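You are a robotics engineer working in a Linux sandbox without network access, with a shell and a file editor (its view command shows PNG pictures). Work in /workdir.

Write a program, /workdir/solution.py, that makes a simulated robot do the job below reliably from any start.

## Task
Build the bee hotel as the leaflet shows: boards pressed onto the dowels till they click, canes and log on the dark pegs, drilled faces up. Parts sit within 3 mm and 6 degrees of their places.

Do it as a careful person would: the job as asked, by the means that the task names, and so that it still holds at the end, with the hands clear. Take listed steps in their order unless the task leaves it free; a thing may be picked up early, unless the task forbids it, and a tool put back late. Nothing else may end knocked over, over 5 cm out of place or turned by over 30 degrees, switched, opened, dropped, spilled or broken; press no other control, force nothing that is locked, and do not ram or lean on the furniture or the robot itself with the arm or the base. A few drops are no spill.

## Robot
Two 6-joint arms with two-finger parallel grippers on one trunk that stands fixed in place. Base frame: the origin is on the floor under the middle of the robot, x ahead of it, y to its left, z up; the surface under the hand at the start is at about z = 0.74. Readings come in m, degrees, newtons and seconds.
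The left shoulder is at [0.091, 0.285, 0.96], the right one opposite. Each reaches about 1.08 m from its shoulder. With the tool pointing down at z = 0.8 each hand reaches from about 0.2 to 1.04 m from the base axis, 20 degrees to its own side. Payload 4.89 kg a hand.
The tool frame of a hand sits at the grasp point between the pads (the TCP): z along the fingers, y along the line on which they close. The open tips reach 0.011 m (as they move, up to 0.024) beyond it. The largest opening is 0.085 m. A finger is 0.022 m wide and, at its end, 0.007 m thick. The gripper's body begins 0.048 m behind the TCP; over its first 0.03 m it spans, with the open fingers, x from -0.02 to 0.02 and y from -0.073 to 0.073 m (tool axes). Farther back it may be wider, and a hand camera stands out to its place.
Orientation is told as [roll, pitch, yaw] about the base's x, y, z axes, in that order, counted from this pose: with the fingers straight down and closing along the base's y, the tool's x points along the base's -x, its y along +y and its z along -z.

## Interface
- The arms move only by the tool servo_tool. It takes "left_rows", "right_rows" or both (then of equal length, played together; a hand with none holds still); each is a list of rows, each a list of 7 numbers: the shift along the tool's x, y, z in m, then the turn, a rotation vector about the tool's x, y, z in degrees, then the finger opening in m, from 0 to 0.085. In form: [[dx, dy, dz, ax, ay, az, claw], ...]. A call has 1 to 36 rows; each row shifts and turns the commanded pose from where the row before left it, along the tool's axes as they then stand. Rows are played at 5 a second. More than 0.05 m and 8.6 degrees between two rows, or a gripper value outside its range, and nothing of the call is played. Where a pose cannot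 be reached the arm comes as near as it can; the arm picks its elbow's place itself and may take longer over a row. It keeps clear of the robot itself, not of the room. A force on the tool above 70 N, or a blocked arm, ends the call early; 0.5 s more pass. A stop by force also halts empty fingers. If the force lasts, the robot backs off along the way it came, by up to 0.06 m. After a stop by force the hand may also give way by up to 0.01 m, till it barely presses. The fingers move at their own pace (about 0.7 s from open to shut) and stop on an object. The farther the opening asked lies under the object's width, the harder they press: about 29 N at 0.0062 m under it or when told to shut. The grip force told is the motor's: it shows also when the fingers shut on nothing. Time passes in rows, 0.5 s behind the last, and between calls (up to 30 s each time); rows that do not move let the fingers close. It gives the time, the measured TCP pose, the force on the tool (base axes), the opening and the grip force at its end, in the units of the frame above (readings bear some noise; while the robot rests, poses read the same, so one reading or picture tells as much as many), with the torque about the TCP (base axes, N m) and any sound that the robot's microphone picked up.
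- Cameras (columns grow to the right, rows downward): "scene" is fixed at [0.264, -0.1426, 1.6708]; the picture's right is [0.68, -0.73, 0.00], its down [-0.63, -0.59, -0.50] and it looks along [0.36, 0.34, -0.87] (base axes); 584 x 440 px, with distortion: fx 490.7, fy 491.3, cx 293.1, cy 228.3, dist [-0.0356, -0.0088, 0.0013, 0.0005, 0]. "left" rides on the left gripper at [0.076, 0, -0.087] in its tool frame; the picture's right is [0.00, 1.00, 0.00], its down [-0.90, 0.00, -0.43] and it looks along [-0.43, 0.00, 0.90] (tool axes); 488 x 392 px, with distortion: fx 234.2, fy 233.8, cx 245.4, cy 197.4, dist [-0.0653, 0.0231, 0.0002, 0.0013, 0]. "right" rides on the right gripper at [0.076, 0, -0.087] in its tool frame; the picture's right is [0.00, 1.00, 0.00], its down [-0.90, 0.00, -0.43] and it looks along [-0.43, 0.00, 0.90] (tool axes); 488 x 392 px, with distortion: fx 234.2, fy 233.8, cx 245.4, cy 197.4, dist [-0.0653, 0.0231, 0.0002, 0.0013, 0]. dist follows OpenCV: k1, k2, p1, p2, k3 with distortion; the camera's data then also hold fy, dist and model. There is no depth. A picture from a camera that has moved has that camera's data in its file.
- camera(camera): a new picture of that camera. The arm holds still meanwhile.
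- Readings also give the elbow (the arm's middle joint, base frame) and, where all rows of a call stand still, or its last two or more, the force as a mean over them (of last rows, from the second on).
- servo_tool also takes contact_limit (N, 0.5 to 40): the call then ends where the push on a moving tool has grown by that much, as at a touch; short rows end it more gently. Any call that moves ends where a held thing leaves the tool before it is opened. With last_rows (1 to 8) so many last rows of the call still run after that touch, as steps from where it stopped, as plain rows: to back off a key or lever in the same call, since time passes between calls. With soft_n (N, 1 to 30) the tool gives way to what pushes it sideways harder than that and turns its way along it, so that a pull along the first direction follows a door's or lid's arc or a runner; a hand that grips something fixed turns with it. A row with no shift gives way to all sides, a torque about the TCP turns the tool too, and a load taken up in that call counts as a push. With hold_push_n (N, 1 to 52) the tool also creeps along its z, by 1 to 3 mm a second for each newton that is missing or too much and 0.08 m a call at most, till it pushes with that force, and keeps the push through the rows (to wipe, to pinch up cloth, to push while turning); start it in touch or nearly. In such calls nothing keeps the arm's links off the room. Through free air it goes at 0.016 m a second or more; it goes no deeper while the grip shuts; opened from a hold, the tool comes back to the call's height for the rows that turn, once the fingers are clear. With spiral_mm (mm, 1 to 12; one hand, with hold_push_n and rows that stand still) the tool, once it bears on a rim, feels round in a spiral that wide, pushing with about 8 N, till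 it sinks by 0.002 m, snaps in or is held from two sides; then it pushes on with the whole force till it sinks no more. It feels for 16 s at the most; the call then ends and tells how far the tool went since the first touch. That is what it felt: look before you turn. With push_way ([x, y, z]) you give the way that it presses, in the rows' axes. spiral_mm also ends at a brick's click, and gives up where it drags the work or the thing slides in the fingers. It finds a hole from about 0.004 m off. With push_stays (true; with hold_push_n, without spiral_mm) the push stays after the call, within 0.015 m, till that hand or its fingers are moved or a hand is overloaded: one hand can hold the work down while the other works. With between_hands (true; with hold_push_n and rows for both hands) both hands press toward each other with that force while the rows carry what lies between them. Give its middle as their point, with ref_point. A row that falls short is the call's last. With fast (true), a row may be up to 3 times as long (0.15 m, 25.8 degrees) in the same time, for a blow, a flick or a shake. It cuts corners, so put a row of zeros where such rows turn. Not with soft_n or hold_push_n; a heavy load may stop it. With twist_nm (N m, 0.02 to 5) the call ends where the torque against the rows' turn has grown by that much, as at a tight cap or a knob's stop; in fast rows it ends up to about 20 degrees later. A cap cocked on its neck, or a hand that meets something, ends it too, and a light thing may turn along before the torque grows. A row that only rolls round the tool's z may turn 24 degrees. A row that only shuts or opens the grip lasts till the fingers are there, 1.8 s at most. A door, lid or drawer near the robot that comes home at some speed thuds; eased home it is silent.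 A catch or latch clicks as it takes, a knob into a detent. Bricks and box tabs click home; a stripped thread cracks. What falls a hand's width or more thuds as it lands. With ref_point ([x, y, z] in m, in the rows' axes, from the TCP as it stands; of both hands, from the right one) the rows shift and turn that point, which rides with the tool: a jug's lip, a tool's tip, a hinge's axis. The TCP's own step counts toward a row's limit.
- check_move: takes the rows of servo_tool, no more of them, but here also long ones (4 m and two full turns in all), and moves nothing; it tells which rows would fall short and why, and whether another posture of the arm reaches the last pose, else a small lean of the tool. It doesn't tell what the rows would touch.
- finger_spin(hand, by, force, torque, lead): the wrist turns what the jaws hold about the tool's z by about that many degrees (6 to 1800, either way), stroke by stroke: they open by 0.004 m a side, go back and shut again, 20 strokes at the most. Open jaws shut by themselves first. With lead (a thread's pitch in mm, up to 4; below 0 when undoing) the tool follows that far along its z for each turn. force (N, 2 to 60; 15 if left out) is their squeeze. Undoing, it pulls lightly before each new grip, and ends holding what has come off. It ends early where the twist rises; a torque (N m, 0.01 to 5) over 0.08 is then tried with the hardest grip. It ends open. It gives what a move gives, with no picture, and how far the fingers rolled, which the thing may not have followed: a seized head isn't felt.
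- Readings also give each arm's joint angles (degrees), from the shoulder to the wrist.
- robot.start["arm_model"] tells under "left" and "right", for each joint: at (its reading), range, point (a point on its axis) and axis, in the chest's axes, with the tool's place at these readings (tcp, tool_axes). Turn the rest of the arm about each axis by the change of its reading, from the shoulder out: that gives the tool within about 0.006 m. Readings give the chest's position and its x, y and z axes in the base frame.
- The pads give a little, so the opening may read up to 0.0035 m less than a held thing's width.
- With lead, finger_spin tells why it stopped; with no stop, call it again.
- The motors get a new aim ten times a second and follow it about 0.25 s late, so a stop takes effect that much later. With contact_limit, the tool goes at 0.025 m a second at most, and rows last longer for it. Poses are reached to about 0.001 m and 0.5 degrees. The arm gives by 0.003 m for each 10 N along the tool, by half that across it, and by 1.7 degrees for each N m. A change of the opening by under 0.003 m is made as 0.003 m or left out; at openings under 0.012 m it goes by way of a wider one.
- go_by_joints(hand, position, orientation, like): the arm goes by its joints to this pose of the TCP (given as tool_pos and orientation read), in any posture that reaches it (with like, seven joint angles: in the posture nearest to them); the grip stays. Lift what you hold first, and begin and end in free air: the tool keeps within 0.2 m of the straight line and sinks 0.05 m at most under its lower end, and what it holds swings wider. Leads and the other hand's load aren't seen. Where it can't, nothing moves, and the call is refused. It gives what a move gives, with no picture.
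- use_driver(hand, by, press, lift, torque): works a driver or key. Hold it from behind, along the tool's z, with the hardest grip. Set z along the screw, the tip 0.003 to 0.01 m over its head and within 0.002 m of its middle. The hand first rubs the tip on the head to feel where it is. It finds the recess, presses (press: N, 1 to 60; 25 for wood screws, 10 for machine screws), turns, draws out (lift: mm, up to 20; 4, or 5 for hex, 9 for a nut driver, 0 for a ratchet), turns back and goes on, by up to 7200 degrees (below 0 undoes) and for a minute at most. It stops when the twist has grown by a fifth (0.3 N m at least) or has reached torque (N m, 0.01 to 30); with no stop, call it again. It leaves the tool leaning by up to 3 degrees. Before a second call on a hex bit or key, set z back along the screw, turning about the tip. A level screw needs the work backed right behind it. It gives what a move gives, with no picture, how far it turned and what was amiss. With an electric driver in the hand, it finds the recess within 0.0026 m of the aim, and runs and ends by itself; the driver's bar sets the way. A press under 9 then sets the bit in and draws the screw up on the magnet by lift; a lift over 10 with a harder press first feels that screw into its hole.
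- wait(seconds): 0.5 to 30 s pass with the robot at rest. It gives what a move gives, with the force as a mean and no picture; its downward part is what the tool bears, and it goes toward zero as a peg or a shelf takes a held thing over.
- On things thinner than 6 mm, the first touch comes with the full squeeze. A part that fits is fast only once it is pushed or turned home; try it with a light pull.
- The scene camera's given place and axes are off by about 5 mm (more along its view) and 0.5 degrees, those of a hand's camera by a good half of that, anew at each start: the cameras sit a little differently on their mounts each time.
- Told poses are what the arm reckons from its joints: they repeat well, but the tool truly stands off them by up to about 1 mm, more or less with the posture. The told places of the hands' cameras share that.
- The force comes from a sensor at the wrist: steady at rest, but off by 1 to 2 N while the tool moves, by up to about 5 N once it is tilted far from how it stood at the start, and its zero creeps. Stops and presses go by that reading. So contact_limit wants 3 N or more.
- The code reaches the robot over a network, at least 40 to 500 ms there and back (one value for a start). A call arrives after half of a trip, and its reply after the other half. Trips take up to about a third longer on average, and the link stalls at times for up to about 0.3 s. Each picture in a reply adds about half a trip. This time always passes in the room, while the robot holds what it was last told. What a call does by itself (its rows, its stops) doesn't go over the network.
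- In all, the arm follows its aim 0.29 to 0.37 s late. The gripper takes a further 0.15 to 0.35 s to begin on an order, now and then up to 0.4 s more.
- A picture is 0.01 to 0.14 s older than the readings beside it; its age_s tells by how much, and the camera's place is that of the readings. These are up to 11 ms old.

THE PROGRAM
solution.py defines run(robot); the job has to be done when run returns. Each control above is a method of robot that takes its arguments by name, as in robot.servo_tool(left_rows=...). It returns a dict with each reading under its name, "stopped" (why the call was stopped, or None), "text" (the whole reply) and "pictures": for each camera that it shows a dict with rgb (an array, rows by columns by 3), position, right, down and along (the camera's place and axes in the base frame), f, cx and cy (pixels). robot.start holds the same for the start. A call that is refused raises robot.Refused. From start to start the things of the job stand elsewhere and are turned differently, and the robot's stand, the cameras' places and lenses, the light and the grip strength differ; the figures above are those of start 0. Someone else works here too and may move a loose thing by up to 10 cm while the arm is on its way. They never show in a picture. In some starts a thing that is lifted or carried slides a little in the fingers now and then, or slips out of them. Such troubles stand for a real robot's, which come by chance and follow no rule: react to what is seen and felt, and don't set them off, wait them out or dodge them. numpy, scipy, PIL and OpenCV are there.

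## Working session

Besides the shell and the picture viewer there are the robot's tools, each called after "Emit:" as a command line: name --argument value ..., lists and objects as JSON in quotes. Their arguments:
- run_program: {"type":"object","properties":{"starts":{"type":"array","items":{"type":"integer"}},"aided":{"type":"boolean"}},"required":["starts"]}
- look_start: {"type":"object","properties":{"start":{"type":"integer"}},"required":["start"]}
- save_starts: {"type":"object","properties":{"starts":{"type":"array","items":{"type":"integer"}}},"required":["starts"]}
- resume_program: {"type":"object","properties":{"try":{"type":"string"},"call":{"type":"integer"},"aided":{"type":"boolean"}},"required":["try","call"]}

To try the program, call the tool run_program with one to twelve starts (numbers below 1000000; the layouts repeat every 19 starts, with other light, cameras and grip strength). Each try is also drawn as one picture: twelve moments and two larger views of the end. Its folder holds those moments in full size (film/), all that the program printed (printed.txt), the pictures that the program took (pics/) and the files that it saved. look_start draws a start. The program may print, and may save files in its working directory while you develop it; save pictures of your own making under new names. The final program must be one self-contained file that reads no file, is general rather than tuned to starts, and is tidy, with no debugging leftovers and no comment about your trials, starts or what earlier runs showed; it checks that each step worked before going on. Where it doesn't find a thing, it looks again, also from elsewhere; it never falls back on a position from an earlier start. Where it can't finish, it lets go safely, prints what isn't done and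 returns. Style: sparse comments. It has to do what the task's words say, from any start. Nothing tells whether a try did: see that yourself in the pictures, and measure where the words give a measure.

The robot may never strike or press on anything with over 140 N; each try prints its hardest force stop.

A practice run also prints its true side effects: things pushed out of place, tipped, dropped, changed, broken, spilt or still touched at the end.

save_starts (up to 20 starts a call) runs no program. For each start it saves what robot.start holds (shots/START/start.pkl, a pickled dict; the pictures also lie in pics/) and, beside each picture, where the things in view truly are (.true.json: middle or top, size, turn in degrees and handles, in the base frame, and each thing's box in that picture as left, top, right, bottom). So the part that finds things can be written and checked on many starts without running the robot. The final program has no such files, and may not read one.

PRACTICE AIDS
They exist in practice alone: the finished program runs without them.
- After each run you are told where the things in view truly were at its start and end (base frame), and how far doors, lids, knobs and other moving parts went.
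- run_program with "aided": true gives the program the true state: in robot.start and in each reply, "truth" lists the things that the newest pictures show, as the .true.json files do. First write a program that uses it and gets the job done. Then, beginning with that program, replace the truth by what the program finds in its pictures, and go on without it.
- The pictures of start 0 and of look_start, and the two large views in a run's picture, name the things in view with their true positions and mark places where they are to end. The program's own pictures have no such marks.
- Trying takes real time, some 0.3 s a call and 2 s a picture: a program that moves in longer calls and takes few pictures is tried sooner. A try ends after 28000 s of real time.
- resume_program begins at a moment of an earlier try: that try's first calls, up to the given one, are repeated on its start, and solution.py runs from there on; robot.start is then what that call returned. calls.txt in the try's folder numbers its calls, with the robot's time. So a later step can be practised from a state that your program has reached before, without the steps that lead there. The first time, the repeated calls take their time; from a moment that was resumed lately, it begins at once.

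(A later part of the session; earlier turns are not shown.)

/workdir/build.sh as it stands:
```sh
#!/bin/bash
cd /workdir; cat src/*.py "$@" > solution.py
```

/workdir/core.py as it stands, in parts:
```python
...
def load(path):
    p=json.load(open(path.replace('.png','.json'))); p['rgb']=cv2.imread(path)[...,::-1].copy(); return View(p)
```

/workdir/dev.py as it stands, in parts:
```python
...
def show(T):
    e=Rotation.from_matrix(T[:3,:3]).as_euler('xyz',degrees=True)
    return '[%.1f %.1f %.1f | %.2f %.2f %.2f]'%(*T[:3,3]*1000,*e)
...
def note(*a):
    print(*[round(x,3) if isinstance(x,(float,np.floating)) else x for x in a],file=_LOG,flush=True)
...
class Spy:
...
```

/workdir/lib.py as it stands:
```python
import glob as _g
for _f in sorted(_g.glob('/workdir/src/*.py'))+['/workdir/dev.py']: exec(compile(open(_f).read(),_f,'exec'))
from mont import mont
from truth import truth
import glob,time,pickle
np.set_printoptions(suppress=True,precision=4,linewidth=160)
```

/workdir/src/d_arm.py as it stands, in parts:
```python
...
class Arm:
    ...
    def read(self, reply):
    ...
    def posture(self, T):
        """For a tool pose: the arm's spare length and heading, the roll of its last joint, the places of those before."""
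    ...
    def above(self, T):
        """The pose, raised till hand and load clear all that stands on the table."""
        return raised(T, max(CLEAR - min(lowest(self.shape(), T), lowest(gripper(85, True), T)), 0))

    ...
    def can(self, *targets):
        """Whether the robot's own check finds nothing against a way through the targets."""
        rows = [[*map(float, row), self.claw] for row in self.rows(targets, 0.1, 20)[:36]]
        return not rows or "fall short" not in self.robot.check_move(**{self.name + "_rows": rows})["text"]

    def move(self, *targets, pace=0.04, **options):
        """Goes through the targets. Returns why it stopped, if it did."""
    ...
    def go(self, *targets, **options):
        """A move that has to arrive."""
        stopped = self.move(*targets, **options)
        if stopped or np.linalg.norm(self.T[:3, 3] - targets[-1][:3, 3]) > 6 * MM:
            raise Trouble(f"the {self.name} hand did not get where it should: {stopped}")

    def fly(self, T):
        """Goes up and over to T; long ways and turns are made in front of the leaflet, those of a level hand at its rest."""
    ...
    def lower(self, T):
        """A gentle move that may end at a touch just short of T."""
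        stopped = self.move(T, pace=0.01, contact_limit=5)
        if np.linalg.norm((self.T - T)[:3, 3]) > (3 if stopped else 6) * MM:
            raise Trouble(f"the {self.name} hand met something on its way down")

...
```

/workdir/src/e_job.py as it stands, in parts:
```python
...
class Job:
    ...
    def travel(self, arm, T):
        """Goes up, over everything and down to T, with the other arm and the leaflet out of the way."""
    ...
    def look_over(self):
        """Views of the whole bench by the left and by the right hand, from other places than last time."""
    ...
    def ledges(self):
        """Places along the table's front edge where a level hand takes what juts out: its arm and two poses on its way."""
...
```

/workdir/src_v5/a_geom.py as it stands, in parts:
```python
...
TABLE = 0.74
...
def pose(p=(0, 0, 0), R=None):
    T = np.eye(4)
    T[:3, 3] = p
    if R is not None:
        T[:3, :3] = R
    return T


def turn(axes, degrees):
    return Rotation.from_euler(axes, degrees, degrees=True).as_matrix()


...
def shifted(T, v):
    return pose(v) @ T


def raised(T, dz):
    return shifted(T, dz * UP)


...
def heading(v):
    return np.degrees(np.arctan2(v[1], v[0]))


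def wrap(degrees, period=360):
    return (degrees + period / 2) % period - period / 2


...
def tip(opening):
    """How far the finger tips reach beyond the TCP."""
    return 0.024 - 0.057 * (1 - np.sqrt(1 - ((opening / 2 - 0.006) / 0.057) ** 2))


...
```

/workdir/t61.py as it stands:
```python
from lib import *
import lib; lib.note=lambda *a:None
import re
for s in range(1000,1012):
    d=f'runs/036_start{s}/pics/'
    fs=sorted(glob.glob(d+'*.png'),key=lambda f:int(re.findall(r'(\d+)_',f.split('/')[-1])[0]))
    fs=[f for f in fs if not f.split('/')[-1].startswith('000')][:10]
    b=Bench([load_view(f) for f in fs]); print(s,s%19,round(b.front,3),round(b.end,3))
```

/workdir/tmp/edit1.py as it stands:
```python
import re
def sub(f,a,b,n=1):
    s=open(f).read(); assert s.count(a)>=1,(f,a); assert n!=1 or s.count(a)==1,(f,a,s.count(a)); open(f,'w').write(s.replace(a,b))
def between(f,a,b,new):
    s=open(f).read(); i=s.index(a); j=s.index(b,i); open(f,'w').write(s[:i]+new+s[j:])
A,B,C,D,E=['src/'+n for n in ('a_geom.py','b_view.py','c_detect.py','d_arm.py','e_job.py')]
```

```bash
cd /workdir; grep -c "where it should: None" runs/0[23]*/log.txt runs/036*/printed.txt | grep -v ":0"; cat > tmp/e2.py <<'EOF'
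exec(open('tmp/edit1.py').read())
between(E,'''        for y, arm, slant in itertools.product(np.arange(0.12''','''        note("ledges"''','''        ways = [(arm, slant * arm.side) for slant in (60, 45, 30, -60, -45) for arm in (self.left, self.right)]
        for y, (arm, slant) in itertools.product(np.arange(-0.3, self.bench.end - 0.1, 0.024), ways):
            side = np.sign(slant)
            R = turn("zyz", [-90 * side, 90, -slant])
            T = pose((self.bench.front - 0.012, y + 0.016 * side, TABLE + 0.006), R) @ pose((0, 0, -tip(0.012)))
            before = shifted(T, (-0.065, 0.02 * side, 0))
            roomy = all(
                p.wrist[:, 0].max() < self.bench.front - 0.08 and np.vstack(p[3:])[:, 1].max() < self.bench.end - 0.06
                and abs(wrap(p.swing + slant, 180)) < 70 and abs(p.roll) < 150
                for p in map(arm.posture, (before, T))
            )
            if y not in found and roomy and arm.can(arm.above(before), before, T, arm.above(T), arm.rest):
                found[y] = arm, before, T
''')
EOF
python3 tmp/e2.py; cat > t63.py <<'EOF'
from lib import *
import lib; lib.note=lambda *a:None
class R: start=pickle.load(open('shots/20/start.pkl','rb'))
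arms=[Arm(R,n) for n in ('left','right')]
for front,end in ((.432,.68),(.485,.87),(.532,.72),(.532,.82),(.582,.77)):
  print('front',front,'end',end)
  for y in np.arange(-0.3,end-0.1,0.048):
    o=[]
    for arm,slant in [(arm, slant * arm.side) for slant in (60, 45, 30, -60, -45) for arm in arms]:
        side=np.sign(slant); Rr=turn("zyz", [-90 * side, 90, -slant])
        T = pose((front - 0.012, y + 0.016 * side, TABLE + 0.006), Rr) @ pose((0, 0, -tip(0.012)))
        before = shifted(T, (-0.065, 0.02 * side, 0))
        ps=list(map(arm.posture,(before,T)))
        if all(p.wrist[:, 0].max() < front - 0.08 and np.vstack(p[3:])[:, 1].max() < end - 0.06 and abs(wrap(p.swing + slant, 180)) < 70 and abs(p.roll) < 150 for p in ps):
            p=ps[0]; o.append('%s%d(sw%d r%d d%.2f)'%(arm.name[0],slant,p.swing,p.roll,np.hypot(*p.wrist[0,:2])))
    print('  %.3f'%y,*o)
EOF
OMP_NUM_THREADS=1 python3 t63.py
```

```text
runs/023_start11/log.txt:4
runs/029_start20/log.txt:5
runs/033_start42/log.txt:1
runs/033_start49/log.txt:1
runs/033_start51/log.txt:1
runs/033_start53/log.txt:1
runs/034_start51/log.txt:2
runs/034_start56/log.txt:1
runs/038_start1/log.txt:1
runs/038_start12/log.txt:1
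runs/038_start15/log.txt:1
runs/038_start16/log.txt:1
runs/038_start17/log.txt:1
runs/038_start18/log.txt:1
runs/038_start2/log.txt:1
runs/038_start4/log.txt:1
runs/036_start1003/printed.txt:1
front 0.432 end 0.68
  -0.300 r-60(sw-79 r90 d0.61) l45(sw-62 r89 d0.18) r-45(sw-107 r90 d0.55) l30(sw-69 r89 d0.18) r-30(sw-127 r90 d0.49)
  -0.252 r-60(sw-76 r90 d0.56) l45(sw-59 r89 d0.17) l30(sw-67 r89 d0.15) r-30(sw-90 r90 d0.44)
  -0.204 l45(sw-56 r89 d0.17) l30(sw-64 r89 d0.13)
  -0.156 l45(sw-51 r89 d0.18) l30(sw-61 r89 d0.13) r-30(sw-34 r-90 d0.35)
  -0.108 l45(sw-46 r89 d0.20) l30(sw-58 r89 d0.14) r-30(sw7 r-90 d0.30)
  -0.060 l60(sw-22 r90 d0.30) l45(sw-38 r89 d0.23) r-45(sw1 r-90 d0.33) l30(sw-53 r89 d0.17) r-30(sw29 r-89 d0.26)
  -0.012 l60(sw-10 r90 d0.34) r-60(sw2 r-90 d0.36) l45(sw-27 r90 d0.27) r-45(sw20 r-90 d0.29) l30(sw-46 r89 d0.20) r-30(sw42 r-89 d0.22)
  0.036 l60(sw6 r90 d0.38) r-60(sw16 r-90 d0.32) l45(sw-12 r90 d0.31) r-45(sw33 r-90 d0.25) l30(sw-36 r89 d0.24) r-30(sw50 r-89 d0.18)
  0.084 r-60(sw27 r-90 d0.29) l45(sw13 r90 d0.35) r-45(sw42 r-89 d0.22) l30(sw-20 r89 d0.28) r-30(sw55 r-89 d0.15)
  0.132 r-45(sw49 r-89 d0.19) l30(sw20 r90 d0.33) r-30(sw60 r-89 d0.13)
  0.180 r-45(sw54 r-89 d0.17) r-30(sw63 r-89 d0.13)
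  0.228 r-45(sw57 r-89 d0.17) r-30(sw66 r-89 d0.14)
  0.276 r-45(sw61 r-89 d0.17) r-30(sw68 r-89 d0.16)
  0.324 r-45(sw63 r-89 d0.19) r-30(sw70 r-89 d0.20)
  0.372 r-45(sw65 r-89 d0.22) r-30(sw71 r-89 d0.24)
  0.420 r-45(sw67 r-89 d0.26) r-30(sw73 r-89 d0.28)
  0.468 r-30(sw74 r-89 d0.32) l-45(sw-18 r-90 d0.30)
  0.516 r-30(sw75 r-89 d0.37) l-45(sw3 r-90 d0.34)
  0.564 r-30(sw76 r-89 d0.41) l-60(sw4 r-90 d0.37)
front 0.485 end 0.87
  -0.300 r-60(sw-65 r90 d0.63) l45(sw-57 r89 d0.23) l30(sw-64 r89 d0.22)
  -0.252 l45(sw-53 r89 d0.22) l30(sw-61 r89 d0.20)
  -0.204 l45(sw-50 r89 d0.22) l30(sw-58 r89 d0.18)
  -0.156 l45(sw-45 r89 d0.23) l30(sw-55 r89 d0.18) r-30(sw-23 r-90 d0.37)
  -0.108 l60(sw-27 r90 d0.32) l45(sw-39 r89 d0.25) r-45(sw-18 r-90 d0.40) l30(sw-51 r89 d0.19) r-30(sw4 r-90 d0.33)
  -0.060 l60(sw-18 r90 d0.34) l45(sw-31 r90 d0.27) r-45(sw0 r-90 d0.36) l30(sw-45 r89 d0.21) r-30(sw21 r-89 d0.29)
  -0.012 l60(sw-8 r90 d0.37) r-60(sw2 r-90 d0.39) l45(sw-21 r90 d0.31) r-45(sw15 r-90 d0.32) l30(sw-38 r89 d0.24) r-30(sw33 r-89 d0.25)
  0.036 l60(sw4 r90 d0.41) r-60(sw13 r-90 d0.36) l45(sw-8 r90 d0.34) r-45(sw26 r-90 d0.29) l30(sw-28 r89 d0.27) r-30(sw42 r-89 d0.22)
  0.084 r-60(sw23 r-90 d0.33) l45(sw8 r90 d0.38) r-45(sw35 r-90 d0.26) l30(sw-13 r90 d0.31) r-30(sw48 r-89 d0.20)
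  0.132 r-60(sw30 r-90 d0.31) r-45(sw42 r-89 d0.24) l30(sw7 r90 d0.35) r-30(sw53 r-89 d0.18)
  0.180 r-45(sw47 r-89 d0.22) r-30(sw57 r-89 d0.18)
  0.228 r-45(sw52 r-89 d0.22) r-30(sw60 r-89 d0.19)
  0.276 r-45(sw55 r-89 d0.23) r-30(sw63 r-89 d0.21)
  0.324 l60(sw67 r-90 d0.65) r-45(sw58 r-89 d0.24) r-30(sw65 r-89 d0.24)
  0.372 l60(sw71 r-90 d0.70) r-45(sw61 r-89 d0.26) r-30(sw67 r-89 d0.27)
  0.420 l60(sw74 r-90 d0.74) l45(sw83 r-90 d0.68) r-45(sw63 r-89 d0.29) r-30(sw68 r-89 d0.31)
  0.468 l60(sw76 r-90 d0.78) l45(sw84 r-90 d0.73) r-45(sw65 r-89 d0.33) r-30(sw70 r-89 d0.35) l-45(sw-13 r-90 d0.33)
  0.516 l45(sw85 r-90 d0.77) r-45(sw66 r-89 d0.37) r-30(sw71 r-89 d0.39) l-60(sw-9 r-90 d0.37) l-45(sw2 r-90 d0.37)
  0.564 l45(sw86 r-90 d0.82) l30(sw93 r-90 d0.75) r-30(sw72 r-89 d0.43) l-60(sw3 r-90 d0.41) l-45(sw21 r-90 d0.40)
  0.612 l30(sw92 r-90 d0.80) r-30(sw73 r-89 d0.48) l-60(sw16 r-90 d0.44) l-45(sw43 r-89 d0.45)
  0.660 r-30(sw74 r-89 d0.52) l-60(sw31 r-90 d0.48) l-45(sw62 r-89 d0.49)
  0.708 r-30(sw75 r-89 d0.57) l-60(sw44 r-89 d0.52)
  0.756 r-30(sw75 r-89 d0.61) l-60(sw54 r-89 d0.56)
front 0.532 end 0.72
  -0.300 l45(sw-52 r89 d0.28) l30(sw-59 r89 d0.26)
  -0.252 l45(sw-49 r89 d0.27) l30(sw-57 r89 d0.24)
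  -0.204 l45(sw-45 r89 d0.27) l30(sw-54 r89 d0.23) r-30(sw-35 r-90 d0.44)
  -0.156 l60(sw-30 r90 d0.34) l45(sw-40 r89 d0.28) l30(sw-50 r89 d0.22) r-30(sw-14 r-90 d0.40)
  -0.108 l60(sw-23 r90 d0.36) l45(sw-34 r90 d0.29) r-45(sw-13 r-90 d0.43) l30(sw-45 r89 d0.23) r-30(sw3 r-90 d0.36)
  -0.060 l60(sw-15 r90 d0.38) r-60(sw-9 r-90 d0.46) l45(sw-27 r90 d0.31) r-45(sw0 r-90 d0.39) l30(sw-39 r89 d0.25) r-30(sw17 r-90 d0.32)
  -0.012 l60(sw-6 r90 d0.41) r-60(sw1 r-90 d0.43) l45(sw-17 r90 d0.34) r-45(sw12 r-90 d0.36) l30(sw-32 r89 d0.27) r-30(sw27 r-89 d0.29)
  0.036 l60(sw3 r90 d0.44) r-60(sw11 r-90 d0.40) l45(sw-6 r90 d0.37) r-45(sw22 r-90 d0.33) l30(sw-22 r89 d0.30) r-30(sw36 r-89 d0.26)
  0.084 r-60(sw19 r-90 d0.37) l45(sw6 r90 d0.41) r-45(sw30 r-90 d0.30) l30(sw-10 r90 d0.34) r-30(sw42 r-89 d0.24)
  0.132 r-60(sw27 r-90 d0.35) l45(sw21 r90 d0.45) r-45(sw37 r-89 d0.28) l30(sw5 r90 d0.38) r-30(sw47 r-89 d0.23)
  0.180 r-45(sw42 r-89 d0.27) l30(sw25 r90 d0.42) r-30(sw52 r-89 d0.22)
  0.228 r-45(sw47 r-89 d0.27) r-30(sw55 r-89 d0.23)
  0.276 r-45(sw51 r-89 d0.27) r-30(sw58 r-89 d0.25)
  0.324 r-45(sw54 r-89 d0.28) r-30(sw61 r-89 d0.27)
  0.372 r-45(sw57 r-89 d0.31) r-30(sw63 r-89 d0.30)
  0.420 r-45(sw59 r-89 d0.33) r-30(sw65 r-89 d0.34) l-45(sw-21 r-90 d0.33)
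  0.468 r-45(sw61 r-89 d0.36) r-30(sw66 r-89 d0.37) l-45(sw-10 r-90 d0.36)
  0.516 r-45(sw63 r-89 d0.40) r-30(sw68 r-89 d0.41) l-60(sw-7 r-90 d0.41) l-45(sw1 r-90 d0.40)
  0.564 r-45(sw64 r-89 d0.43) r-30(sw69 r-89 d0.45) l-60(sw2 r-90 d0.44) l-45(sw15 r-90 d0.43)
  0.612 r-45(sw66 r-89 d0.47) r-30(sw70 r-89 d0.50) l-60(sw13 r-90 d0.47) l-45(sw30 r-90 d0.47)
front 0.532 end 0.82
  -0.300 l45(sw-52 r89 d0.28) l30(sw-59 r89 d0.26)
  -0.252 l45(sw-49 r89 d0.27) l30(sw-57 r89 d0.24)
  -0.204 l45(sw-45 r89 d0.27) l30(sw-54 r89 d0.23) r-30(sw-35 r-90 d0.44)
  -0.156 l60(sw-30 r90 d0.34) l45(sw-40 r89 d0.28) l30(sw-50 r89 d0.22) r-30(sw-14 r-90 d0.40)
  -0.108 l60(sw-23 r90 d0.36) l45(sw-34 r90 d0.29) r-45(sw-13 r-90 d0.43) l30(sw-45 r89 d0.23) r-30(sw3 r-90 d0.36)
  -0.060 l60(sw-15 r90 d0.38) r-60(sw-9 r-90 d0.46) l45(sw-27 r90 d0.31) r-45(sw0 r-90 d0.39) l30(sw-39 r89 d0.25) r-30(sw17 r-90 d0.32)
  -0.012 l60(sw-6 r90 d0.41) r-60(sw1 r-90 d0.43) l45(sw-17 r90 d0.34) r-45(sw12 r-90 d0.36) l30(sw-32 r89 d0.27) r-30(sw27 r-89 d0.29)
  0.036 l60(sw3 r90 d0.44) r-60(sw11 r-90 d0.40) l45(sw-6 r90 d0.37) r-45(sw22 r-90 d0.33) l30(sw-22 r89 d0.30) r-30(sw36 r-89 d0.26)
  0.084 r-60(sw19 r-90 d0.37) l45(sw6 r90 d0.41) r-45(sw30 r-90 d0.30) l30(sw-10 r90 d0.34) r-30(sw42 r-89 d0.24)
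  0.132 r-60(sw27 r-90 d0.35) l45(sw21 r90 d0.45) r-45(sw37 r-89 d0.28) l30(sw5 r90 d0.38) r-30(sw47 r-89 d0.23)
  0.180 r-45(sw42 r-89 d0.27) l30(sw25 r90 d0.42) r-30(sw52 r-89 d0.22)
  0.228 r-45(sw47 r-89 d0.27) r-30(sw55 r-89 d0.23)
  0.276 r-45(sw51 r-89 d0.27) r-30(sw58 r-89 d0.25)
  0.324 r-45(sw54 r-89 d0.28) r-30(sw61 r-89 d0.27)
  0.372 l60(sw62 r-90 d0.72) r-45(sw57 r-89 d0.31) r-30(sw63 r-89 d0.30)
  0.420 l60(sw66 r-90 d0.76) r-45(sw59 r-89 d0.33) r-30(sw65 r-89 d0.34) l-45(sw-21 r-90 d0.33)
  0.468 r-45(sw61 r-89 d0.36) r-30(sw66 r-89 d0.37) l-45(sw-10 r-90 d0.36)
  0.516 r-45(sw63 r-89 d0.40) r-30(sw68 r-89 d0.41) l-60(sw-7 r-90 d0.41) l-45(sw1 r-90 d0.40)
  0.564 r-45(sw64 r-89 d0.43) r-30(sw69 r-89 d0.45) l-60(sw2 r-90 d0.44) l-45(sw15 r-90 d0.43)
  0.612 r-45(sw66 r-89 d0.47) r-30(sw70 r-89 d0.50) l-60(sw13 r-90 d0.47) l-45(sw30 r-90 d0.47)
  0.660 r-30(sw71 r-89 d0.54) l-60(sw24 r-90 d0.51) l-45(sw44 r-89 d0.51)
  0.708 r-30(sw72 r-89 d0.58) l-60(sw35 r-90 d0.55)
front 0.582 end 0.77
  -0.300 l45(sw-48 r89 d0.33) l30(sw-55 r89 d0.30)
  -0.252 l45(sw-45 r89 d0.32) l30(sw-52 r89 d0.29) r-30(sw-38 r-90 d0.50)
  -0.204 l45(sw-40 r89 d0.32) l30(sw-49 r89 d0.28) r-30(sw-25 r-90 d0.46)
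  -0.156 l60(sw-27 r90 d0.39) l45(sw-35 r89 d0.32) r-45(sw-22 r-90 d0.49) l30(sw-45 r89 d0.27) r-30(sw-10 r-90 d0.43)
  -0.108 l60(sw-20 r90 d0.40) l45(sw-30 r90 d0.34) r-45(sw-10 r-90 d0.46) l30(sw-40 r89 d0.28) r-30(sw2 r-90 d0.39)
  -0.060 l60(sw-13 r90 d0.43) r-60(sw-7 r-90 d0.49) l45(sw-23 r90 d0.36) r-45(sw0 r-90 d0.43) l30(sw-34 r89 d0.30) r-30(sw13 r-90 d0.36)
  -0.012 l60(sw-5 r90 d0.45) r-60(sw1 r-90 d0.46) l45(sw-15 r90 d0.38) r-45(sw10 r-90 d0.40) l30(sw-27 r89 d0.32) r-30(sw23 r-89 d0.33)
  0.036 l60(sw3 r90 d0.48) r-60(sw9 r-90 d0.44) l45(sw-5 r90 d0.41) r-45(sw19 r-90 d0.37) l30(sw-18 r89 d0.34) r-30(sw31 r-89 d0.31)
  0.084 r-60(sw17 r-90 d0.41) l45(sw5 r90 d0.44) r-45(sw26 r-90 d0.35) l30(sw-8 r90 d0.37) r-30(sw37 r-89 d0.29)
  0.132 r-60(sw23 r-90 d0.40) l45(sw16 r90 d0.48) r-45(sw33 r-90 d0.33) l30(sw4 r90 d0.41) r-30(sw42 r-89 d0.28)
  0.180 r-60(sw29 r-90 d0.38) r-45(sw38 r-89 d0.32) l30(sw18 r90 d0.44) r-30(sw47 r-89 d0.27)
  0.228 r-45(sw43 r-89 d0.32) l30(sw32 r90 d0.48) r-30(sw51 r-89 d0.28)
  0.276 r-45(sw46 r-89 d0.32) r-30(sw54 r-89 d0.29)
  0.324 r-45(sw50 r-89 d0.33) r-30(sw56 r-89 d0.32)
  0.372 r-45(sw53 r-89 d0.35) r-30(sw59 r-89 d0.34)
  0.420 r-45(sw55 r-89 d0.37) r-30(sw61 r-89 d0.37) l-45(sw-17 r-90 d0.37)
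  0.468 r-45(sw57 r-89 d0.40) r-30(sw63 r-89 d0.41) l-45(sw-8 r-90 d0.40)
  0.516 r-45(sw59 r-89 d0.43) r-30(sw64 r-89 d0.44) l-60(sw-6 r-90 d0.45) l-45(sw1 r-90 d0.43)
  0.564 r-45(sw61 r-89 d0.46) r-30(sw66 r-89 d0.48) l-60(sw2 r-90 d0.48) l-45(sw12 r-90 d0.46)
  0.612 r-45(sw63 r-89 d0.50) r-30(sw67 r-89 d0.52) l-60(sw11 r-90 d0.51) l-45(sw24 r-90 d0.50)
  0.660 r-45(sw64 r-89 d0.54) r-30(sw68 r-89 d0.56) l-60(sw20 r-90 d0.54) l-45(sw34 r-90 d0.54)
```

```bash
cd /workdir; export OMP_NUM_THREADS=1 OPENBLAS_NUM_THREADS=1; sed -i 's/abs(wrap(p.swing + slant, 180)) < 70/abs(wrap(p.swing + slant, 180)) < 75/' src/e_job.py; cat > tmp/x.py <<'EOF'

def run(robot):
    robot=Spy(robot); job=Job(robot); job.look_over(); note('front',job.bench.front,'end',job.bench.end)
    L=list(job.ledges.items()); bad=[]
    key=lambda k:(L[k][1][0].name,round(heading(L[k][1][2][:3,2]))) if 0<=k<len(L) else None
    note('L',*['%.2f%s%d'%(y,key(k)[0][0],key(k)[1]) for k,(y,_) in enumerate(L)])
    keep=[l for k,l in enumerate(L) if key(k)!=key(k-1) or key(k)!=key(k+1)]
    for y,(arm,before,T) in keep:
        p=arm.posture(T); note('try',round(y,3),arm.name,round(heading(T[:3,2])),'sing',round(wrap(p.swing-heading(T[:3,2]),180)),np.round(p.wrist[1],2),np.round(arm.posture(before).elbow,3))
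        try:
            arm.claw=0.04; job.travel(arm,before); arm.lower(T); note('   at',arm.force); arm.go(raised(arm.T,0.03),pace=0.008); arm.go(arm.above(arm.T)); arm.fly(arm.rest)
        except Trouble as e:
            note('TROUBLE',e,show(arm.T)); bad.append((round(float(y),3),arm.name)); arm.move(raised(arm.T,0.15),pace=0.01)
            try: arm.read(robot.go_by_joints(hand=arm.name,position=arm.rest[:3,3].tolist(),orientation=[0,0,0],like=list(robot.start[arm.name+'_joint angles'])))
            except robot.Refused as e: note('refused',e); break
    print(len(L),len(keep),bad)
EOF
./build.sh dev.py tmp/x.py
```

```text
(no output)
```

Emit:
run_program --starts '[13,0,18,14,17,15]'

```text
start 13: the program ran to its end; ended at 68 s after 163 calls; force stops 0; side effects: none; picture: runs/039_start13/film.png
truly, at the start (base frame, m): back board middle [0.667, 0.104, 0.796], turned -92.0 degrees; cross board middle [0.591, 0.255, 0.783], turned -88.0 degrees; cross board middle [0.651, 0.257, 0.783], turned -88.0 degrees; cross board middle [0.711, 0.259, 0.783], turned -88.0 degrees; side board middle [0.668, -0.075, 0.783], turned -109.0 degrees; roof board middle [0.755, 0.437, 0.798], turned -117.0 degrees; side board middle [0.649, -0.132, 0.783], turned -109.0 degrees; roof board middle [0.813, 0.407, 0.798], turned -117.0 degrees; drilled block middle [0.525, 0.145, 0.782], turned 77.0 degrees; drilled block middle [0.537, -0.226, 0.782], turned 72.0 degrees; drilled log middle [0.846, -0.203, 0.782], turned 148.0 degrees; bamboo cane middle [0.652, -0.207, 0.794], turned -88.0 degrees; bamboo cane middle [0.654, -0.255, 0.794], turned -88.0 degrees; bamboo cane middle [0.655, -0.303, 0.794], turned -88.0 degrees; bamboo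 cane middle [0.7, -0.206, 0.794], turned -88.0 degrees; bamboo cane middle [0.702, -0.254, 0.794], turned -88.0 degrees
truly, at the end (base frame, m): back board middle [0.667, 0.104, 0.796], turned -92.0 degrees; cross board middle [0.591, 0.255, 0.783], turned -88.0 degrees; cross board middle [0.651, 0.257, 0.783], turned -88.0 degrees; cross board middle [0.711, 0.259, 0.783], turned -88.0 degrees; side board middle [0.668, -0.075, 0.783], turned -109.0 degrees; roof board middle [0.755, 0.437, 0.798], turned -117.0 degrees; side board middle [0.649, -0.132, 0.783], turned -109.0 degrees; roof board middle [0.813, 0.407, 0.798], turned -117.0 degrees; drilled block middle [0.525, 0.145, 0.782], turned 77.0 degrees; drilled block middle [0.537, -0.226, 0.782], turned 72.0 degrees; drilled log middle [0.846, -0.203, 0.782], turned 148.0 degrees; bamboo cane middle [0.652, -0.207, 0.794], turned -88.0 degrees; bamboo cane middle [0.654, -0.255, 0.794], turned -88.0 degrees; bamboo cane middle [0.655, -0.303, 0.794], turned -88.0 degrees; bamboo cane middle [0.7, -0.206, 0.794], turned -88.0 degrees; bamboo cane middle [0.702, -0.254, 0.794], turned -88.0 degrees
0 0 []

start 0: the program ran to its end; ended at 263 s after 217 calls; force stops 0; side effects: none; picture: runs/039_start0/film.png
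truly, at the start (base frame, m): back board middle [0.677, 0.279, 0.796], turned -78.0 degrees; cross board middle [0.701, 0.496, 0.783], turned -108.0 degrees; cross board middle [0.758, 0.478, 0.783], turned -108.0 degrees; cross board middle [0.815, 0.459, 0.783], turned -108.0 degrees; side board middle [0.723, 0.13, 0.783], turned -85.0 degrees; roof board middle [0.576, 0.649, 0.798], turned -108.0 degrees; side board middle [0.728, 0.07, 0.783], turned -85.0 degrees; roof board middle [0.639, 0.629, 0.798], turned -108.0 degrees; drilled block middle [0.831, 0.256, 0.782], turned -16.0 degrees; drilled block middle [0.516, 0.133, 0.782], turned -164.0 degrees; drilled log middle [0.592, 0.094, 0.782], turned -152.0 degrees; bamboo cane middle [0.617, -0.03, 0.794], turned -99.0 degrees; bamboo cane middle [0.61, -0.078, 0.794], turned -99.0 degrees; bamboo cane middle [0.603, -0.125, 0.794], turned -99.0 degrees; bamboo cane middle [0.665, -0.037, 0.794], turned -99.0 degrees; bamboo cane middle [0.658, -0.085, 0.794], turned -99.0 degrees
truly, at the end (base frame, m): back board middle [0.677, 0.279, 0.796], turned -78.0 degrees; cross board middle [0.701, 0.496, 0.783], turned -108.0 degrees; cross board middle [0.758, 0.478, 0.783], turned -108.0 degrees; cross board middle [0.815, 0.459, 0.783], turned -108.0 degrees; side board middle [0.723, 0.13, 0.783], turned -85.0 degrees; roof board middle [0.576, 0.649, 0.798], turned -108.0 degrees; side board middle [0.728, 0.07, 0.783], turned -85.0 degrees; roof board middle [0.639, 0.629, 0.798], turned -108.0 degrees; drilled block middle [0.831, 0.256, 0.782], turned -16.0 degrees; drilled block middle [0.516, 0.133, 0.782], turned -164.0 degrees; drilled log middle [0.592, 0.094, 0.782], turned -152.0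 degrees; bamboo cane middle [0.617, -0.03, 0.794], turned -99.0 degrees; bamboo cane middle [0.61, -0.078, 0.794], turned -99.0 degrees; bamboo cane middle [0.603, -0.125, 0.794], turned -99.0 degrees; bamboo cane middle [0.665, -0.037, 0.794], turned -99.0 degrees; bamboo cane middle [0.658, -0.085, 0.794], turned -99.0 degrees
16 7 []

start 18: the program ran to its end; ended at 219 s after 184 calls; force stops 0; side effects: none; picture: runs/039_start18/film.png
truly, at the start (base frame, m): back board middle [0.646, 0.117, 0.796], turned 103.0 degrees; cross board middle [0.801, 0.32, 0.783], turned -75.0 degrees; cross board middle [0.859, 0.335, 0.783], turned -75.0 degrees; cross board middle [0.917, 0.351, 0.783], turned -75.0 degrees; side board middle [0.89, 0.011, 0.783], turned -118.0 degrees; roof board middle [0.64, 0.413, 0.798], turned -123.0 degrees; side board middle [0.862, -0.042, 0.783], turned -118.0 degrees; roof board middle [0.695, 0.377, 0.798], turned -123.0 degrees; drilled block middle [0.81, 0.207, 0.782], turned 157.0 degrees; drilled block middle [0.973, -0.312, 0.782], turned -130.0 degrees; drilled log middle [0.658, -0.146, 0.782], turned 116.0 degrees; bamboo cane middle [0.755, -0.122, 0.794], turned -92.0 degrees; bamboo cane middle [0.753, -0.17, 0.794], turned -92.0 degrees; bamboo cane middle [0.752, -0.218, 0.794], turned -92.0 degrees; bamboo cane middle [0.803, -0.124, 0.794], turned -92.0 degrees; bamboo cane middle [0.801, -0.172, 0.794], turned -92.0 degrees
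truly, at the end (base frame, m): back board middle [0.646, 0.117, 0.796], turned 103.0 degrees; cross board middle [0.801, 0.32, 0.783], turned -75.0 degrees; cross board middle [0.859, 0.335, 0.783], turned -75.0 degrees; cross board middle [0.917, 0.351, 0.783], turned -75.0 degrees; side board middle [0.89, 0.011, 0.783], turned -118.0 degrees; roof board middle [0.64, 0.413, 0.798], turned -123.0 degrees; side board middle [0.862, -0.042, 0.783], turned -118.0 degrees; roof board middle [0.695, 0.377, 0.798], turned -123.0 degrees; drilled block middle [0.81, 0.207, 0.782], turned 157.0 degrees; drilled block middle [0.973, -0.312, 0.782], turned -130.0 degrees; drilled log middle [0.658, -0.146, 0.782], turned 116.0 degrees; bamboo cane middle [0.755, -0.122, 0.794], turned -92.0 degrees; bamboo cane middle [0.753, -0.17, 0.794], turned -92.0 degrees; bamboo cane middle [0.752, -0.218, 0.794], turned -92.0 degrees; bamboo cane middle [0.803, -0.124, 0.794], turned -92.0 degrees; bamboo cane middle [0.801, -0.172, 0.794], turned -92.0 degrees
20 4 []

start 14: the program ran to its end; ended at 276 s after 216 calls; force stops 0; side effects: none; picture: runs/039_start14/film.png
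truly, at the start (base frame, m): back board middle [0.802, 0.191, 0.796], turned -101.0 degrees; cross board middle [0.601, 0.382, 0.783], turned -98.0 degrees; cross board middle [0.66, 0.373, 0.783], turned -98.0 degrees; cross board middle [0.719, 0.364, 0.783], turned -98.0 degrees; side board middle [0.798, 0.054, 0.783], turned -90.0 degrees; roof board middle [0.803, 0.566, 0.798], turned -118.0 degrees; side board middle [0.798, -0.006, 0.783], turned -90.0 degrees; roof board middle [0.861, 0.535, 0.798], turned -118.0 degrees; drilled block middle [0.628, 0.116, 0.782], turned -29.0 degrees; drilled block middle [0.637, 0.216, 0.782], turned 85.0 degrees; drilled log middle [0.592, -0.099, 0.782], turned 99.0 degrees; bamboo cane middle [0.744, -0.13, 0.794], turned -72.0 degrees; bamboo cane middle [0.759, -0.175, 0.794], turned -72.0 degrees; bamboo cane middle [0.774, -0.221, 0.794], turned -72.0 degrees; bamboo cane middle [0.79, -0.115, 0.794], turned -72.0 degrees; bamboo cane middle [0.805, -0.16, 0.794], turned -72.0 degrees
truly, at the end (base frame, m): back board middle [0.802, 0.191, 0.796], turned -101.0 degrees; cross board middle [0.601, 0.382, 0.783], turned -98.0 degrees; cross board middle [0.66, 0.373, 0.783], turned -98.0 degrees; cross board middle [0.719, 0.364, 0.783], turned -98.0 degrees; side board middle [0.798, 0.054, 0.783], turned -90.0 degrees; roof board middle [0.803, 0.566, 0.798], turned -118.0 degrees; side board middle [0.798, -0.006, 0.783], turned -90.0 degrees; roof board middle [0.861, 0.535, 0.798], turned -118.0 degrees; drilled block middle [0.628, 0.116, 0.782], turned -29.0 degrees; drilled block middle [0.637, 0.216, 0.782], turned 85.0 degrees; drilled log middle [0.592, -0.099, 0.782], turned 99.0 degrees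; bamboo cane middle [0.744, -0.13, 0.794], turned -72.0 degrees; bamboo cane middle [0.759, -0.175, 0.794], turned -72.0 degrees; bamboo cane middle [0.774, -0.221, 0.794], turned -72.0 degrees; bamboo cane middle [0.79, -0.115, 0.794], turned -72.0 degrees; bamboo cane middle [0.805, -0.16, 0.794], turned -72.0 degrees
20 8 []

start 17: the program ran to its end; ended at 314 s after 225 calls; force stops 0; side effects: none; picture: runs/039_start17/film.png
truly, at the start (base frame, m): back board middle [0.714, 0.306, 0.796], turned 103.0 degrees; cross board middle [0.704, 0.502, 0.783], turned -98.0 degrees; cross board middle [0.764, 0.494, 0.783], turned -98.0 degrees; cross board middle [0.823, 0.486, 0.783], turned -98.0 degrees; side board middle [0.89, 0.129, 0.783], turned -100.0 degrees; roof board middle [0.701, 0.631, 0.798], turned -91.0 degrees; side board middle [0.879, 0.07, 0.783], turned -100.0 degrees; roof board middle [0.767, 0.629, 0.798], turned -91.0 degrees; drilled block middle [0.729, -0.005, 0.782], turned 75.0 degrees; drilled block middle [0.767, 0.096, 0.782], turned -165.0 degrees; drilled log middle [0.626, -0.117, 0.782], turned -68.0 degrees; bamboo cane middle [0.859, -0.024, 0.794], turned -106.0 degrees; bamboo cane middle [0.846, -0.07, 0.794], turned -106.0 degrees; bamboo cane middle [0.832, -0.116, 0.794], turned -106.0 degrees; bamboo cane middle [0.906, -0.037, 0.794], turned -106.0 degrees; bamboo cane middle [0.892, -0.083, 0.794], turned -106.0 degrees
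truly, at the end (base frame, m): back board middle [0.714, 0.306, 0.796], turned 103.0 degrees; cross board middle [0.704, 0.502, 0.783], turned -98.0 degrees; cross board middle [0.764, 0.494, 0.783], turned -98.0 degrees; cross board middle [0.823, 0.486, 0.783], turned -98.0 degrees; side board middle [0.89, 0.129, 0.783], turned -100.0 degrees; roof board middle [0.701, 0.631, 0.798], turned -91.0 degrees; side board middle [0.879, 0.07, 0.783], turned -100.0 degrees; roof board middle [0.767, 0.629, 0.798], turned -91.0 degrees; drilled block middle [0.729, -0.005, 0.782], turned 75.0 degrees; drilled block middle [0.767, 0.096, 0.782], turned -165.0 degrees; drilled log middle [0.626, -0.117, 0.782], turned -68.0 degrees; bamboo cane middle [0.859, -0.024, 0.794], turned -106.0 degrees; bamboo cane middle [0.846, -0.07, 0.794], turned -106.0 degrees; bamboo cane middle [0.832, -0.116, 0.794], turned -106.0 degrees; bamboo cane middle [0.906, -0.037, 0.794], turned -106.0 degrees; bamboo cane middle [0.892, -0.083, 0.794], turned -106.0 degrees
24 9 []

start 15: the program ran to its end; ended at 443 s after 250 calls; force stops 0; side effects: none; picture: runs/039_start15/film.png
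truly, at the start (base frame, m): back board middle [0.825, 0.219, 0.796], turned -172.0 degrees; cross board middle [0.626, 0.409, 0.783], turned -96.0 degrees; cross board middle [0.686, 0.403, 0.783], turned -96.0 degrees; cross board middle [0.745, 0.397, 0.783], turned -96.0 degrees; side board middle [0.877, 0.073, 0.783], turned -82.0 degrees; roof board middle [0.823, 0.57, 0.798], turned -125.0 degrees; side board middle [0.886, 0.013, 0.783], turned -82.0 degrees; roof board middle [0.877, 0.532, 0.798], turned -125.0 degrees; drilled block middle [0.653, 0.08, 0.782], turned -95.0 degrees; drilled block middle [0.653, 0.255, 0.782], turned -176.0 degrees; drilled log middle [0.642, -0.146, 0.782], turned 102.0 degrees; bamboo cane middle [0.758, -0.099, 0.794], turned -99.0 degrees; bamboo cane middle [0.751, -0.146, 0.794], turned -99.0 degrees; bamboo cane middle [0.743, -0.193, 0.794], turned -99.0 degrees; bamboo cane middle [0.806, -0.106, 0.794], turned -99.0 degrees; bamboo cane middle [0.798, -0.154, 0.794], turned -99.0 degrees
truly, at the end (base frame, m): back board middle [0.825, 0.219, 0.796], turned -172.0 degrees; cross board middle [0.626, 0.409, 0.783], turned -96.0 degrees; cross board middle [0.686, 0.403, 0.783], turned -96.0 degrees; cross board middle [0.745, 0.397, 0.783], turned -96.0 degrees; side board middle [0.877, 0.073, 0.783], turned -82.0 degrees; roof board middle [0.823, 0.57, 0.798], turned -125.0 degrees; side board middle [0.886, 0.013, 0.783], turned -82.0 degrees; roof board middle [0.877, 0.532, 0.798], turned -125.0 degrees; drilled block middle [0.653, 0.08, 0.782], turned -95.0 degrees; drilled block middle [0.653, 0.255, 0.782], turned -176.0 degrees; drilled log middle [0.642, -0.146, 0.782], turned 102.0 degrees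; bamboo cane middle [0.758, -0.099, 0.794], turned -99.0 degrees; bamboo cane middle [0.751, -0.146, 0.794], turned -99.0 degrees; bamboo cane middle [0.743, -0.193, 0.794], turned -99.0 degrees; bamboo cane middle [0.806, -0.106, 0.794], turned -99.0 degrees; bamboo cane middle [0.798, -0.154, 0.794], turned -99.0 degrees
25 14 []
```

```bash
cd /workdir; for s in 13 0 18 14 17 15; do echo == $s; grep -v "^ledges\|^   at" runs/039_start$s/log.txt | cut -c1-420; done
```

```text
== 13
front 0.428 end 0.674
L
== 0
front 0.485 end 0.872
L -0.30r60 0.30l-60 0.32l-60 0.35l-60 0.37l-60 0.40l-60 0.42l-60 0.44l-60 0.47l-60 0.49l-60 0.52l-60 0.54l-45 0.56l-45 0.59l-30 0.61l-30 0.64l-30
try -0.3 right 60 sing 70 [ 0.24 -0.63  0.85] [ 0.201 -0.724  1.222]
try 0.3 left -60 sing -70 [0.24 0.63 0.85] [0.201 0.724 1.222]
try 0.516 left -60 sing -52 [0.22 0.81 0.85] [0.129 0.74  1.231]
try 0.54 left -45 sing -60 [0.16 0.78 0.85] [0.084 0.742 1.237]
try 0.564 left -45 sing -59 [0.16 0.8  0.85] [0.083 0.744 1.234]
try 0.588 left -30 sing -69 [0.11 0.76 0.85] [0.045 0.741 1.238]
try 0.636 left -30 sing -67 [0.11 0.8  0.85] [0.047 0.744 1.234]
== 18
front 0.53 end 0.728
L -0.30l-45 -0.28l-45 -0.25l-45 -0.23l-45 -0.20l-45 -0.18l-45 0.18r45 0.20r45 0.23r45 0.25r45 0.28r45 0.30r45 0.32r45 0.35r45 0.37r45 0.40r45 0.42r45 0.44r45 0.47r45 0.49r45
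try -0.3 left -45 sing -4 [ 0.43 -0.01  0.65] [0.313 0.084 1.025]
try -0.18 left -45 sing 6 [0.42 0.13 0.65] [0.365 0.134 1.038]
try 0.18 right 45 sing -6 [ 0.42 -0.13  0.65] [ 0.365 -0.134  1.038]
try 0.492 right 45 sing 14 [0.45 0.22 0.65] [ 0.255 -0.045  0.918]
== 14
front 0.53 end 0.776
L -0.30l-45 -0.28l-45 -0.25l-45 -0.23l-45 -0.20l-45 -0.18l-45 0.18r45 0.20r45 0.23r45 0.25r45 0.28r45 0.30r45 0.32l-60 0.35l-60 0.37l-60 0.40r45 0.42r45 0.44r45 0.47r45 0.49r45
try -0.3 left -45 sing -4 [ 0.43 -0.01  0.65] [0.312 0.084 1.025]
try -0.18 left -45 sing 6 [0.42 0.13 0.65] [0.365 0.134 1.038]
try 0.18 right 45 sing -6 [ 0.42 -0.13  0.65] [ 0.365 -0.134  1.038]
try 0.3 right 45 sing 4 [0.43 0.01 0.65] [ 0.312 -0.084  1.025]
try 0.324 left -60 sing -73 [0.29 0.66 0.85] [0.228 0.696 1.236]
try 0.372 left -60 sing -68 [0.28 0.7  0.85] [0.205 0.707 1.238]
try 0.396 right 45 sing 10 [0.44 0.11 0.65] [ 0.281 -0.059  0.99 ]
try 0.492 right 45 sing 14 [0.45 0.22 0.65] [ 0.254 -0.045  0.918]
== 17
front 0.532 end 0.875
L -0.30l-45 -0.28l-45 -0.25l-45 -0.23l-45 -0.20l-45 -0.18l-45 0.18r45 0.20r45 0.23r45 0.25r45 0.28r45 0.30r45 0.32l-60 0.35l-60 0.37l-60 0.40l-60 0.42l-60 0.44l-60 0.47l-60 0.49l-60 0.52l-45 0.54l-45 0.56l-45 0.61l-30
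try -0.3 left -45 sing -4 [ 0.43 -0.01  0.65] [0.313 0.085 1.025]
try -0.18 left -45 sing 6 [0.42 0.13 0.65] [0.366 0.135 1.038]
try 0.18 right 45 sing -6 [ 0.42 -0.13  0.65] [ 0.366 -0.135  1.038]
try 0.3 right 45 sing 4 [0.43 0.01 0.65] [ 0.313 -0.085  1.025]
try 0.324 left -60 sing -73 [0.29 0.66 0.85] [0.229 0.696 1.236]
try 0.492 left -60 sing -59 [0.27 0.8  0.85] [0.17  0.729 1.23 ]
try 0.516 left -45 sing -68 [0.21 0.77 0.85] [0.129 0.736 1.237]
try 0.564 left -45 sing -65 [0.21 0.81 0.85] [0.122 0.742 1.231]
try 0.612 left -30 sing -75 [0.16 0.8  0.85] [0.087 0.743 1.235]
== 15
front 0.583 end 0.824
L -0.30l-45 -0.28l-45 -0.25l-45 -0.23l-45 -0.20l-45 -0.18l-60 -0.16l-60 -0.13l-60 -0.11l-30 0.11r30 0.13r60 0.16r60 0.18r60 0.20r45 0.23r45 0.25r45 0.28r45 0.30r45 0.32r45 0.35r45 0.37l-60 0.40l-60 0.42l-60 0.44r45 0.47r45
try -0.3 left -45 sing 0 [ 0.48 -0.    0.65] [0.338 0.104 1.019]
try -0.204 left -45 sing 7 [0.47 0.11 0.65] [0.376 0.147 1.036]
try -0.18 left -60 sing 32 [0.5  0.18 0.65] [0.423 0.212 1.038]
try -0.132 left -60 sing 37 [0.49 0.24 0.65] [0.442 0.25  1.038]
try -0.108 left -30 sing -7 [0.42 0.15 0.65] [0.379 0.149 1.038]
try 0.108 right 30 sing 7 [ 0.42 -0.15  0.65] [ 0.379 -0.149  1.037]
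try 0.132 right 60 sing -37 [ 0.49 -0.24  0.65] [ 0.442 -0.25   1.038]
try 0.18 right 60 sing -32 [ 0.5  -0.18  0.65] [ 0.423 -0.212  1.038]
try 0.204 right 45 sing -7 [ 0.46 -0.11  0.65] [ 0.376 -0.147  1.036]
try 0.348 right 45 sing 3 [0.48 0.05 0.65] [ 0.322 -0.088  1.002]
try 0.372 left -60 sing -74 [0.34 0.71 0.85] [0.243 0.686 1.237]
try 0.42 left -60 sing -70 [0.33 0.75 0.85] [0.226 0.701 1.233]
try 0.444 right 45 sing 8 [0.49 0.16 0.65] [ 0.292 -0.064  0.946]
try 0.468 right 45 sing 10 [0.49 0.19 0.65] [ 0.285 -0.061  0.924]
```

```bash
cd /workdir; export OMP_NUM_THREADS=1 OPENBLAS_NUM_THREADS=1; sed -i "s/range(1000,1012)/range(62,69)/; s/036_start/035_start/" t61.py; python3 t61.py; cat > tmp/x.py <<'EOF'

def run(robot):
    job=Job(robot); front,end=0.432,0.68
    for arm in (job.left,job.right): arm.fly(arm.rest)
    for arm,slant,ys in [(job.right,-60,(-0.3,-0.25,-0.2,-0.06,0,.06)),(job.right,-45,(-0.3,0,0.1,0.2,0.3,0.4,0.5)),(job.right,-65,(-0.3,-0.25,-0.2,0,0.1,0.2,0.3,0.4,0.5)),(job.left,65,(0.1,0.2,0.25)),(job.left,-60,(0.3,0.4,0.5,0.56)),(job.left,-45,(0.47,0.52,0.56))]:
      for y in ys:
        side=np.sign(slant); R=turn("zyz", [-90 * side, 90, -slant])
        T = pose((front - 0.012, y + 0.016 * side, TABLE + 0.006), R) @ pose((0, 0, -tip(0.012)))
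        before = shifted(T, (-0.065, 0.02 * side, 0))
        ts=(arm.above(before), before, T, arm.above(T), arm.rest)
        ns=[len(arm.rows(ts[:k+1],0.1,20)) for k in range(5)]
        rows = [[*map(float, row), arm.claw] for row in arm.rows(ts, 0.1, 20)[:36]]
        t=robot.check_move(**{arm.name + "_rows": rows})["text"]
        p=arm.posture(T); q=arm.posture(before)
        print(arm.name[0],slant,y,ns,'x%.3f'%(p.wrist[:,0].max()-front),'y%.2f'%np.vstack(q[3:])[:,1].max(),'s%d'%wrap(p.swing+slant,180),t.replace('\n',' ')[:130].replace('would fall short','WFS'))
EOF
./build.sh dev.py tmp/x.py
```

```text
62 5 0.534 0.878
63 6 0.484 0.822
64 7 0.48 0.824
65 8 0.53 0.869
66 9 0.534 0.874
67 10 0.482 0.816
68 11 0.576 0.826
```

Emit:
run_program --starts '[13]'

```text
start 13: the program ran to its end; ended at 10 s after 34 calls; force stops 0; side effects: none; picture: runs/040_start13/film.png
truly, at the start (base frame, m): back board middle [0.667, 0.104, 0.796], turned -92.0 degrees; cross board middle [0.591, 0.255, 0.783], turned -88.0 degrees; cross board middle [0.651, 0.257, 0.783], turned -88.0 degrees; cross board middle [0.711, 0.259, 0.783], turned -88.0 degrees; side board middle [0.668, -0.075, 0.783], turned -109.0 degrees; roof board middle [0.755, 0.437, 0.798], turned -117.0 degrees; side board middle [0.649, -0.132, 0.783], turned -109.0 degrees; roof board middle [0.813, 0.407, 0.798], turned -117.0 degrees; drilled block middle [0.525, 0.145, 0.782], turned 77.0 degrees; drilled block middle [0.537, -0.226, 0.782], turned 72.0 degrees; drilled log middle [0.846, -0.203, 0.782], turned 148.0 degrees; bamboo cane middle [0.652, -0.207, 0.794], turned -88.0 degrees; bamboo cane middle [0.654, -0.255, 0.794], turned -88.0 degrees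; bamboo cane middle [0.655, -0.303, 0.794], turned -88.0 degrees; bamboo cane middle [0.7, -0.206, 0.794], turned -88.0 degrees; bamboo cane middle [0.702, -0.254, 0.794], turned -88.0 degrees
truly, at the end (base frame, m): back board middle [0.667, 0.104, 0.796], turned -92.0 degrees; cross board middle [0.591, 0.255, 0.783], turned -88.0 degrees; cross board middle [0.651, 0.257, 0.783], turned -88.0 degrees; cross board middle [0.711, 0.259, 0.783], turned -88.0 degrees; side board middle [0.668, -0.075, 0.783], turned -109.0 degrees; roof board middle [0.755, 0.437, 0.798], turned -117.0 degrees; side board middle [0.649, -0.132, 0.783], turned -109.0 degrees; roof board middle [0.813, 0.407, 0.798], turned -117.0 degrees; drilled block middle [0.525, 0.145, 0.782], turned 77.0 degrees; drilled block middle [0.537, -0.226, 0.782], turned 72.0 degrees; drilled log middle [0.846, -0.203, 0.782], turned 148.0 degrees; bamboo cane middle [0.652, -0.207, 0.794], turned -88.0 degrees; bamboo cane middle [0.654, -0.255, 0.794], turned -88.0 degrees; bamboo cane middle [0.655, -0.303, 0.794], turned -88.0 degrees; bamboo cane middle [0.7, -0.206, 0.794], turned -88.0 degrees; bamboo cane middle [0.702, -0.254, 0.794], turned -88.0 degrees
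t hand WFS: row 6, 7, 8, 9, 10, 11, 12, 13, 14, 15, 16, 17, 18 (row 6: the arm would meet the robot's body; short
r -65 0 [8, 13, 14, 19, 27] x-0.109 y-0.28 s-58 right hand WFS: row 6, 7, 8, 9, 10, 11, 12, 13, 14, 15, 16, 17, 18, 19, 20, 21 (row 6: the arm would meet the robot's
r -65 0.1 [8, 13, 14, 19, 27] x-0.068 y-0.18 s-40 right hand WFS: row 8, 9, 10, 11, 12, 13, 14, 15, 16, 17 (row 8: joint 4 at its end (1 is at the shoulder); short by 
r -65 0.2 [8, 13, 14, 19, 27] x-0.042 y-0.08 s-27 right hand WFS: row 11, 12, 13, 14 (row 11: joint 4 at its end (1 is at the shoulder); short by 0.023 m and 0.0 degre
r -65 0.3 [9, 14, 15, 20, 29] x-0.026 y0.02 s-17 every row is in reach
r -65 0.4 [10, 15, 16, 21, 31] x-0.017 y0.12 s-11 every row is in reach
r -65 0.5 [11, 16, 17, 22, 33] x-0.010 y0.22 s-6 every row is in reach
l 65 0.1 [8, 13, 14, 19, 27] x-0.124 y0.62 s82 left hand WFS: row 7, 8, 9, 10, 11, 12, 13, 14, 15, 16, 17, 18, 19, 20, 21 (row 7: the arm would meet the robot's bod
l 65 0.2 [8, 13, 14, 19, 27] x-0.124 y0.75 s-74 left hand WFS: row 6, 7, 8, 9, 10, 11, 12, 13, 14, 15, 16, 17, 18 (row 6: the arm would meet the robot's body; short 
l 65 0.25 [8, 13, 14, 19, 27] x-0.124 y0.76 s-64 left hand WFS: row 6, 7, 8, 9, 10, 11, 12, 13, 14, 15, 16, 17, 18, 19 (row 6: the arm would meet the robot's body; sh
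l -60 0.3 [8, 13, 14, 19, 27] x-0.059 y0.17 s79 left hand WFS: row 6, 7, 8, 9, 10, 11, 12, 13, 14, 15, 16, 17, 18, 19, 20, 21 (row 6: the arm would meet the robot's 
l -60 0.4 [8, 13, 14, 19, 28] x-0.084 y0.24 s-87 left hand WFS: row 7, 8, 9, 10, 11, 12, 13, 14, 15, 16, 17, 18, 19, 20 (row 7: joint 5 at its end (1 is at the should
l -60 0.5 [8, 13, 14, 19, 27] x-0.127 y0.36 s-67 left hand WFS: row 7, 8, 9, 10, 11, 12, 13, 14, 15, 16, 17, 18, 19, 20 (row 7: the arm would meet the robot's body; s
l -60 0.56 [8, 13, 14, 19, 28] x-0.145 y0.44 s-52 left hand WFS: row 6, 7, 8, 9, 10, 11, 12, 13, 14, 15, 16, 17, 18, 19, 20 (row 6: the arm would meet the robot's body
l -45 0.47 [9, 14, 15, 20, 29] x-0.185 y0.37 s-51 left hand WFS: row 6, 7, 8, 9, 10, 11, 12, 13, 14, 15, 16, 17, 18, 19, 20, 21, 22, 23 (row 6: the arm would meet the 
l -45 0.52 [9, 14, 15, 20, 29] x-0.200 y0.46 s-34 left hand WFS: row 6, 7, 8, 9, 10, 11, 12, 13, 14, 15, 16, 17, 18, 19, 20, 21, 22, 23 (row 6: the arm would meet the 
l -45 0.56 [9, 14, 15, 20, 29] x-0.200 y0.68 s-18 left hand WFS: row 6, 7, 8, 9, 10, 11, 12, 13, 14, 15, 16, 17, 18, 19, 20, 21, 22, 23 (row 6: the arm would meet the
```

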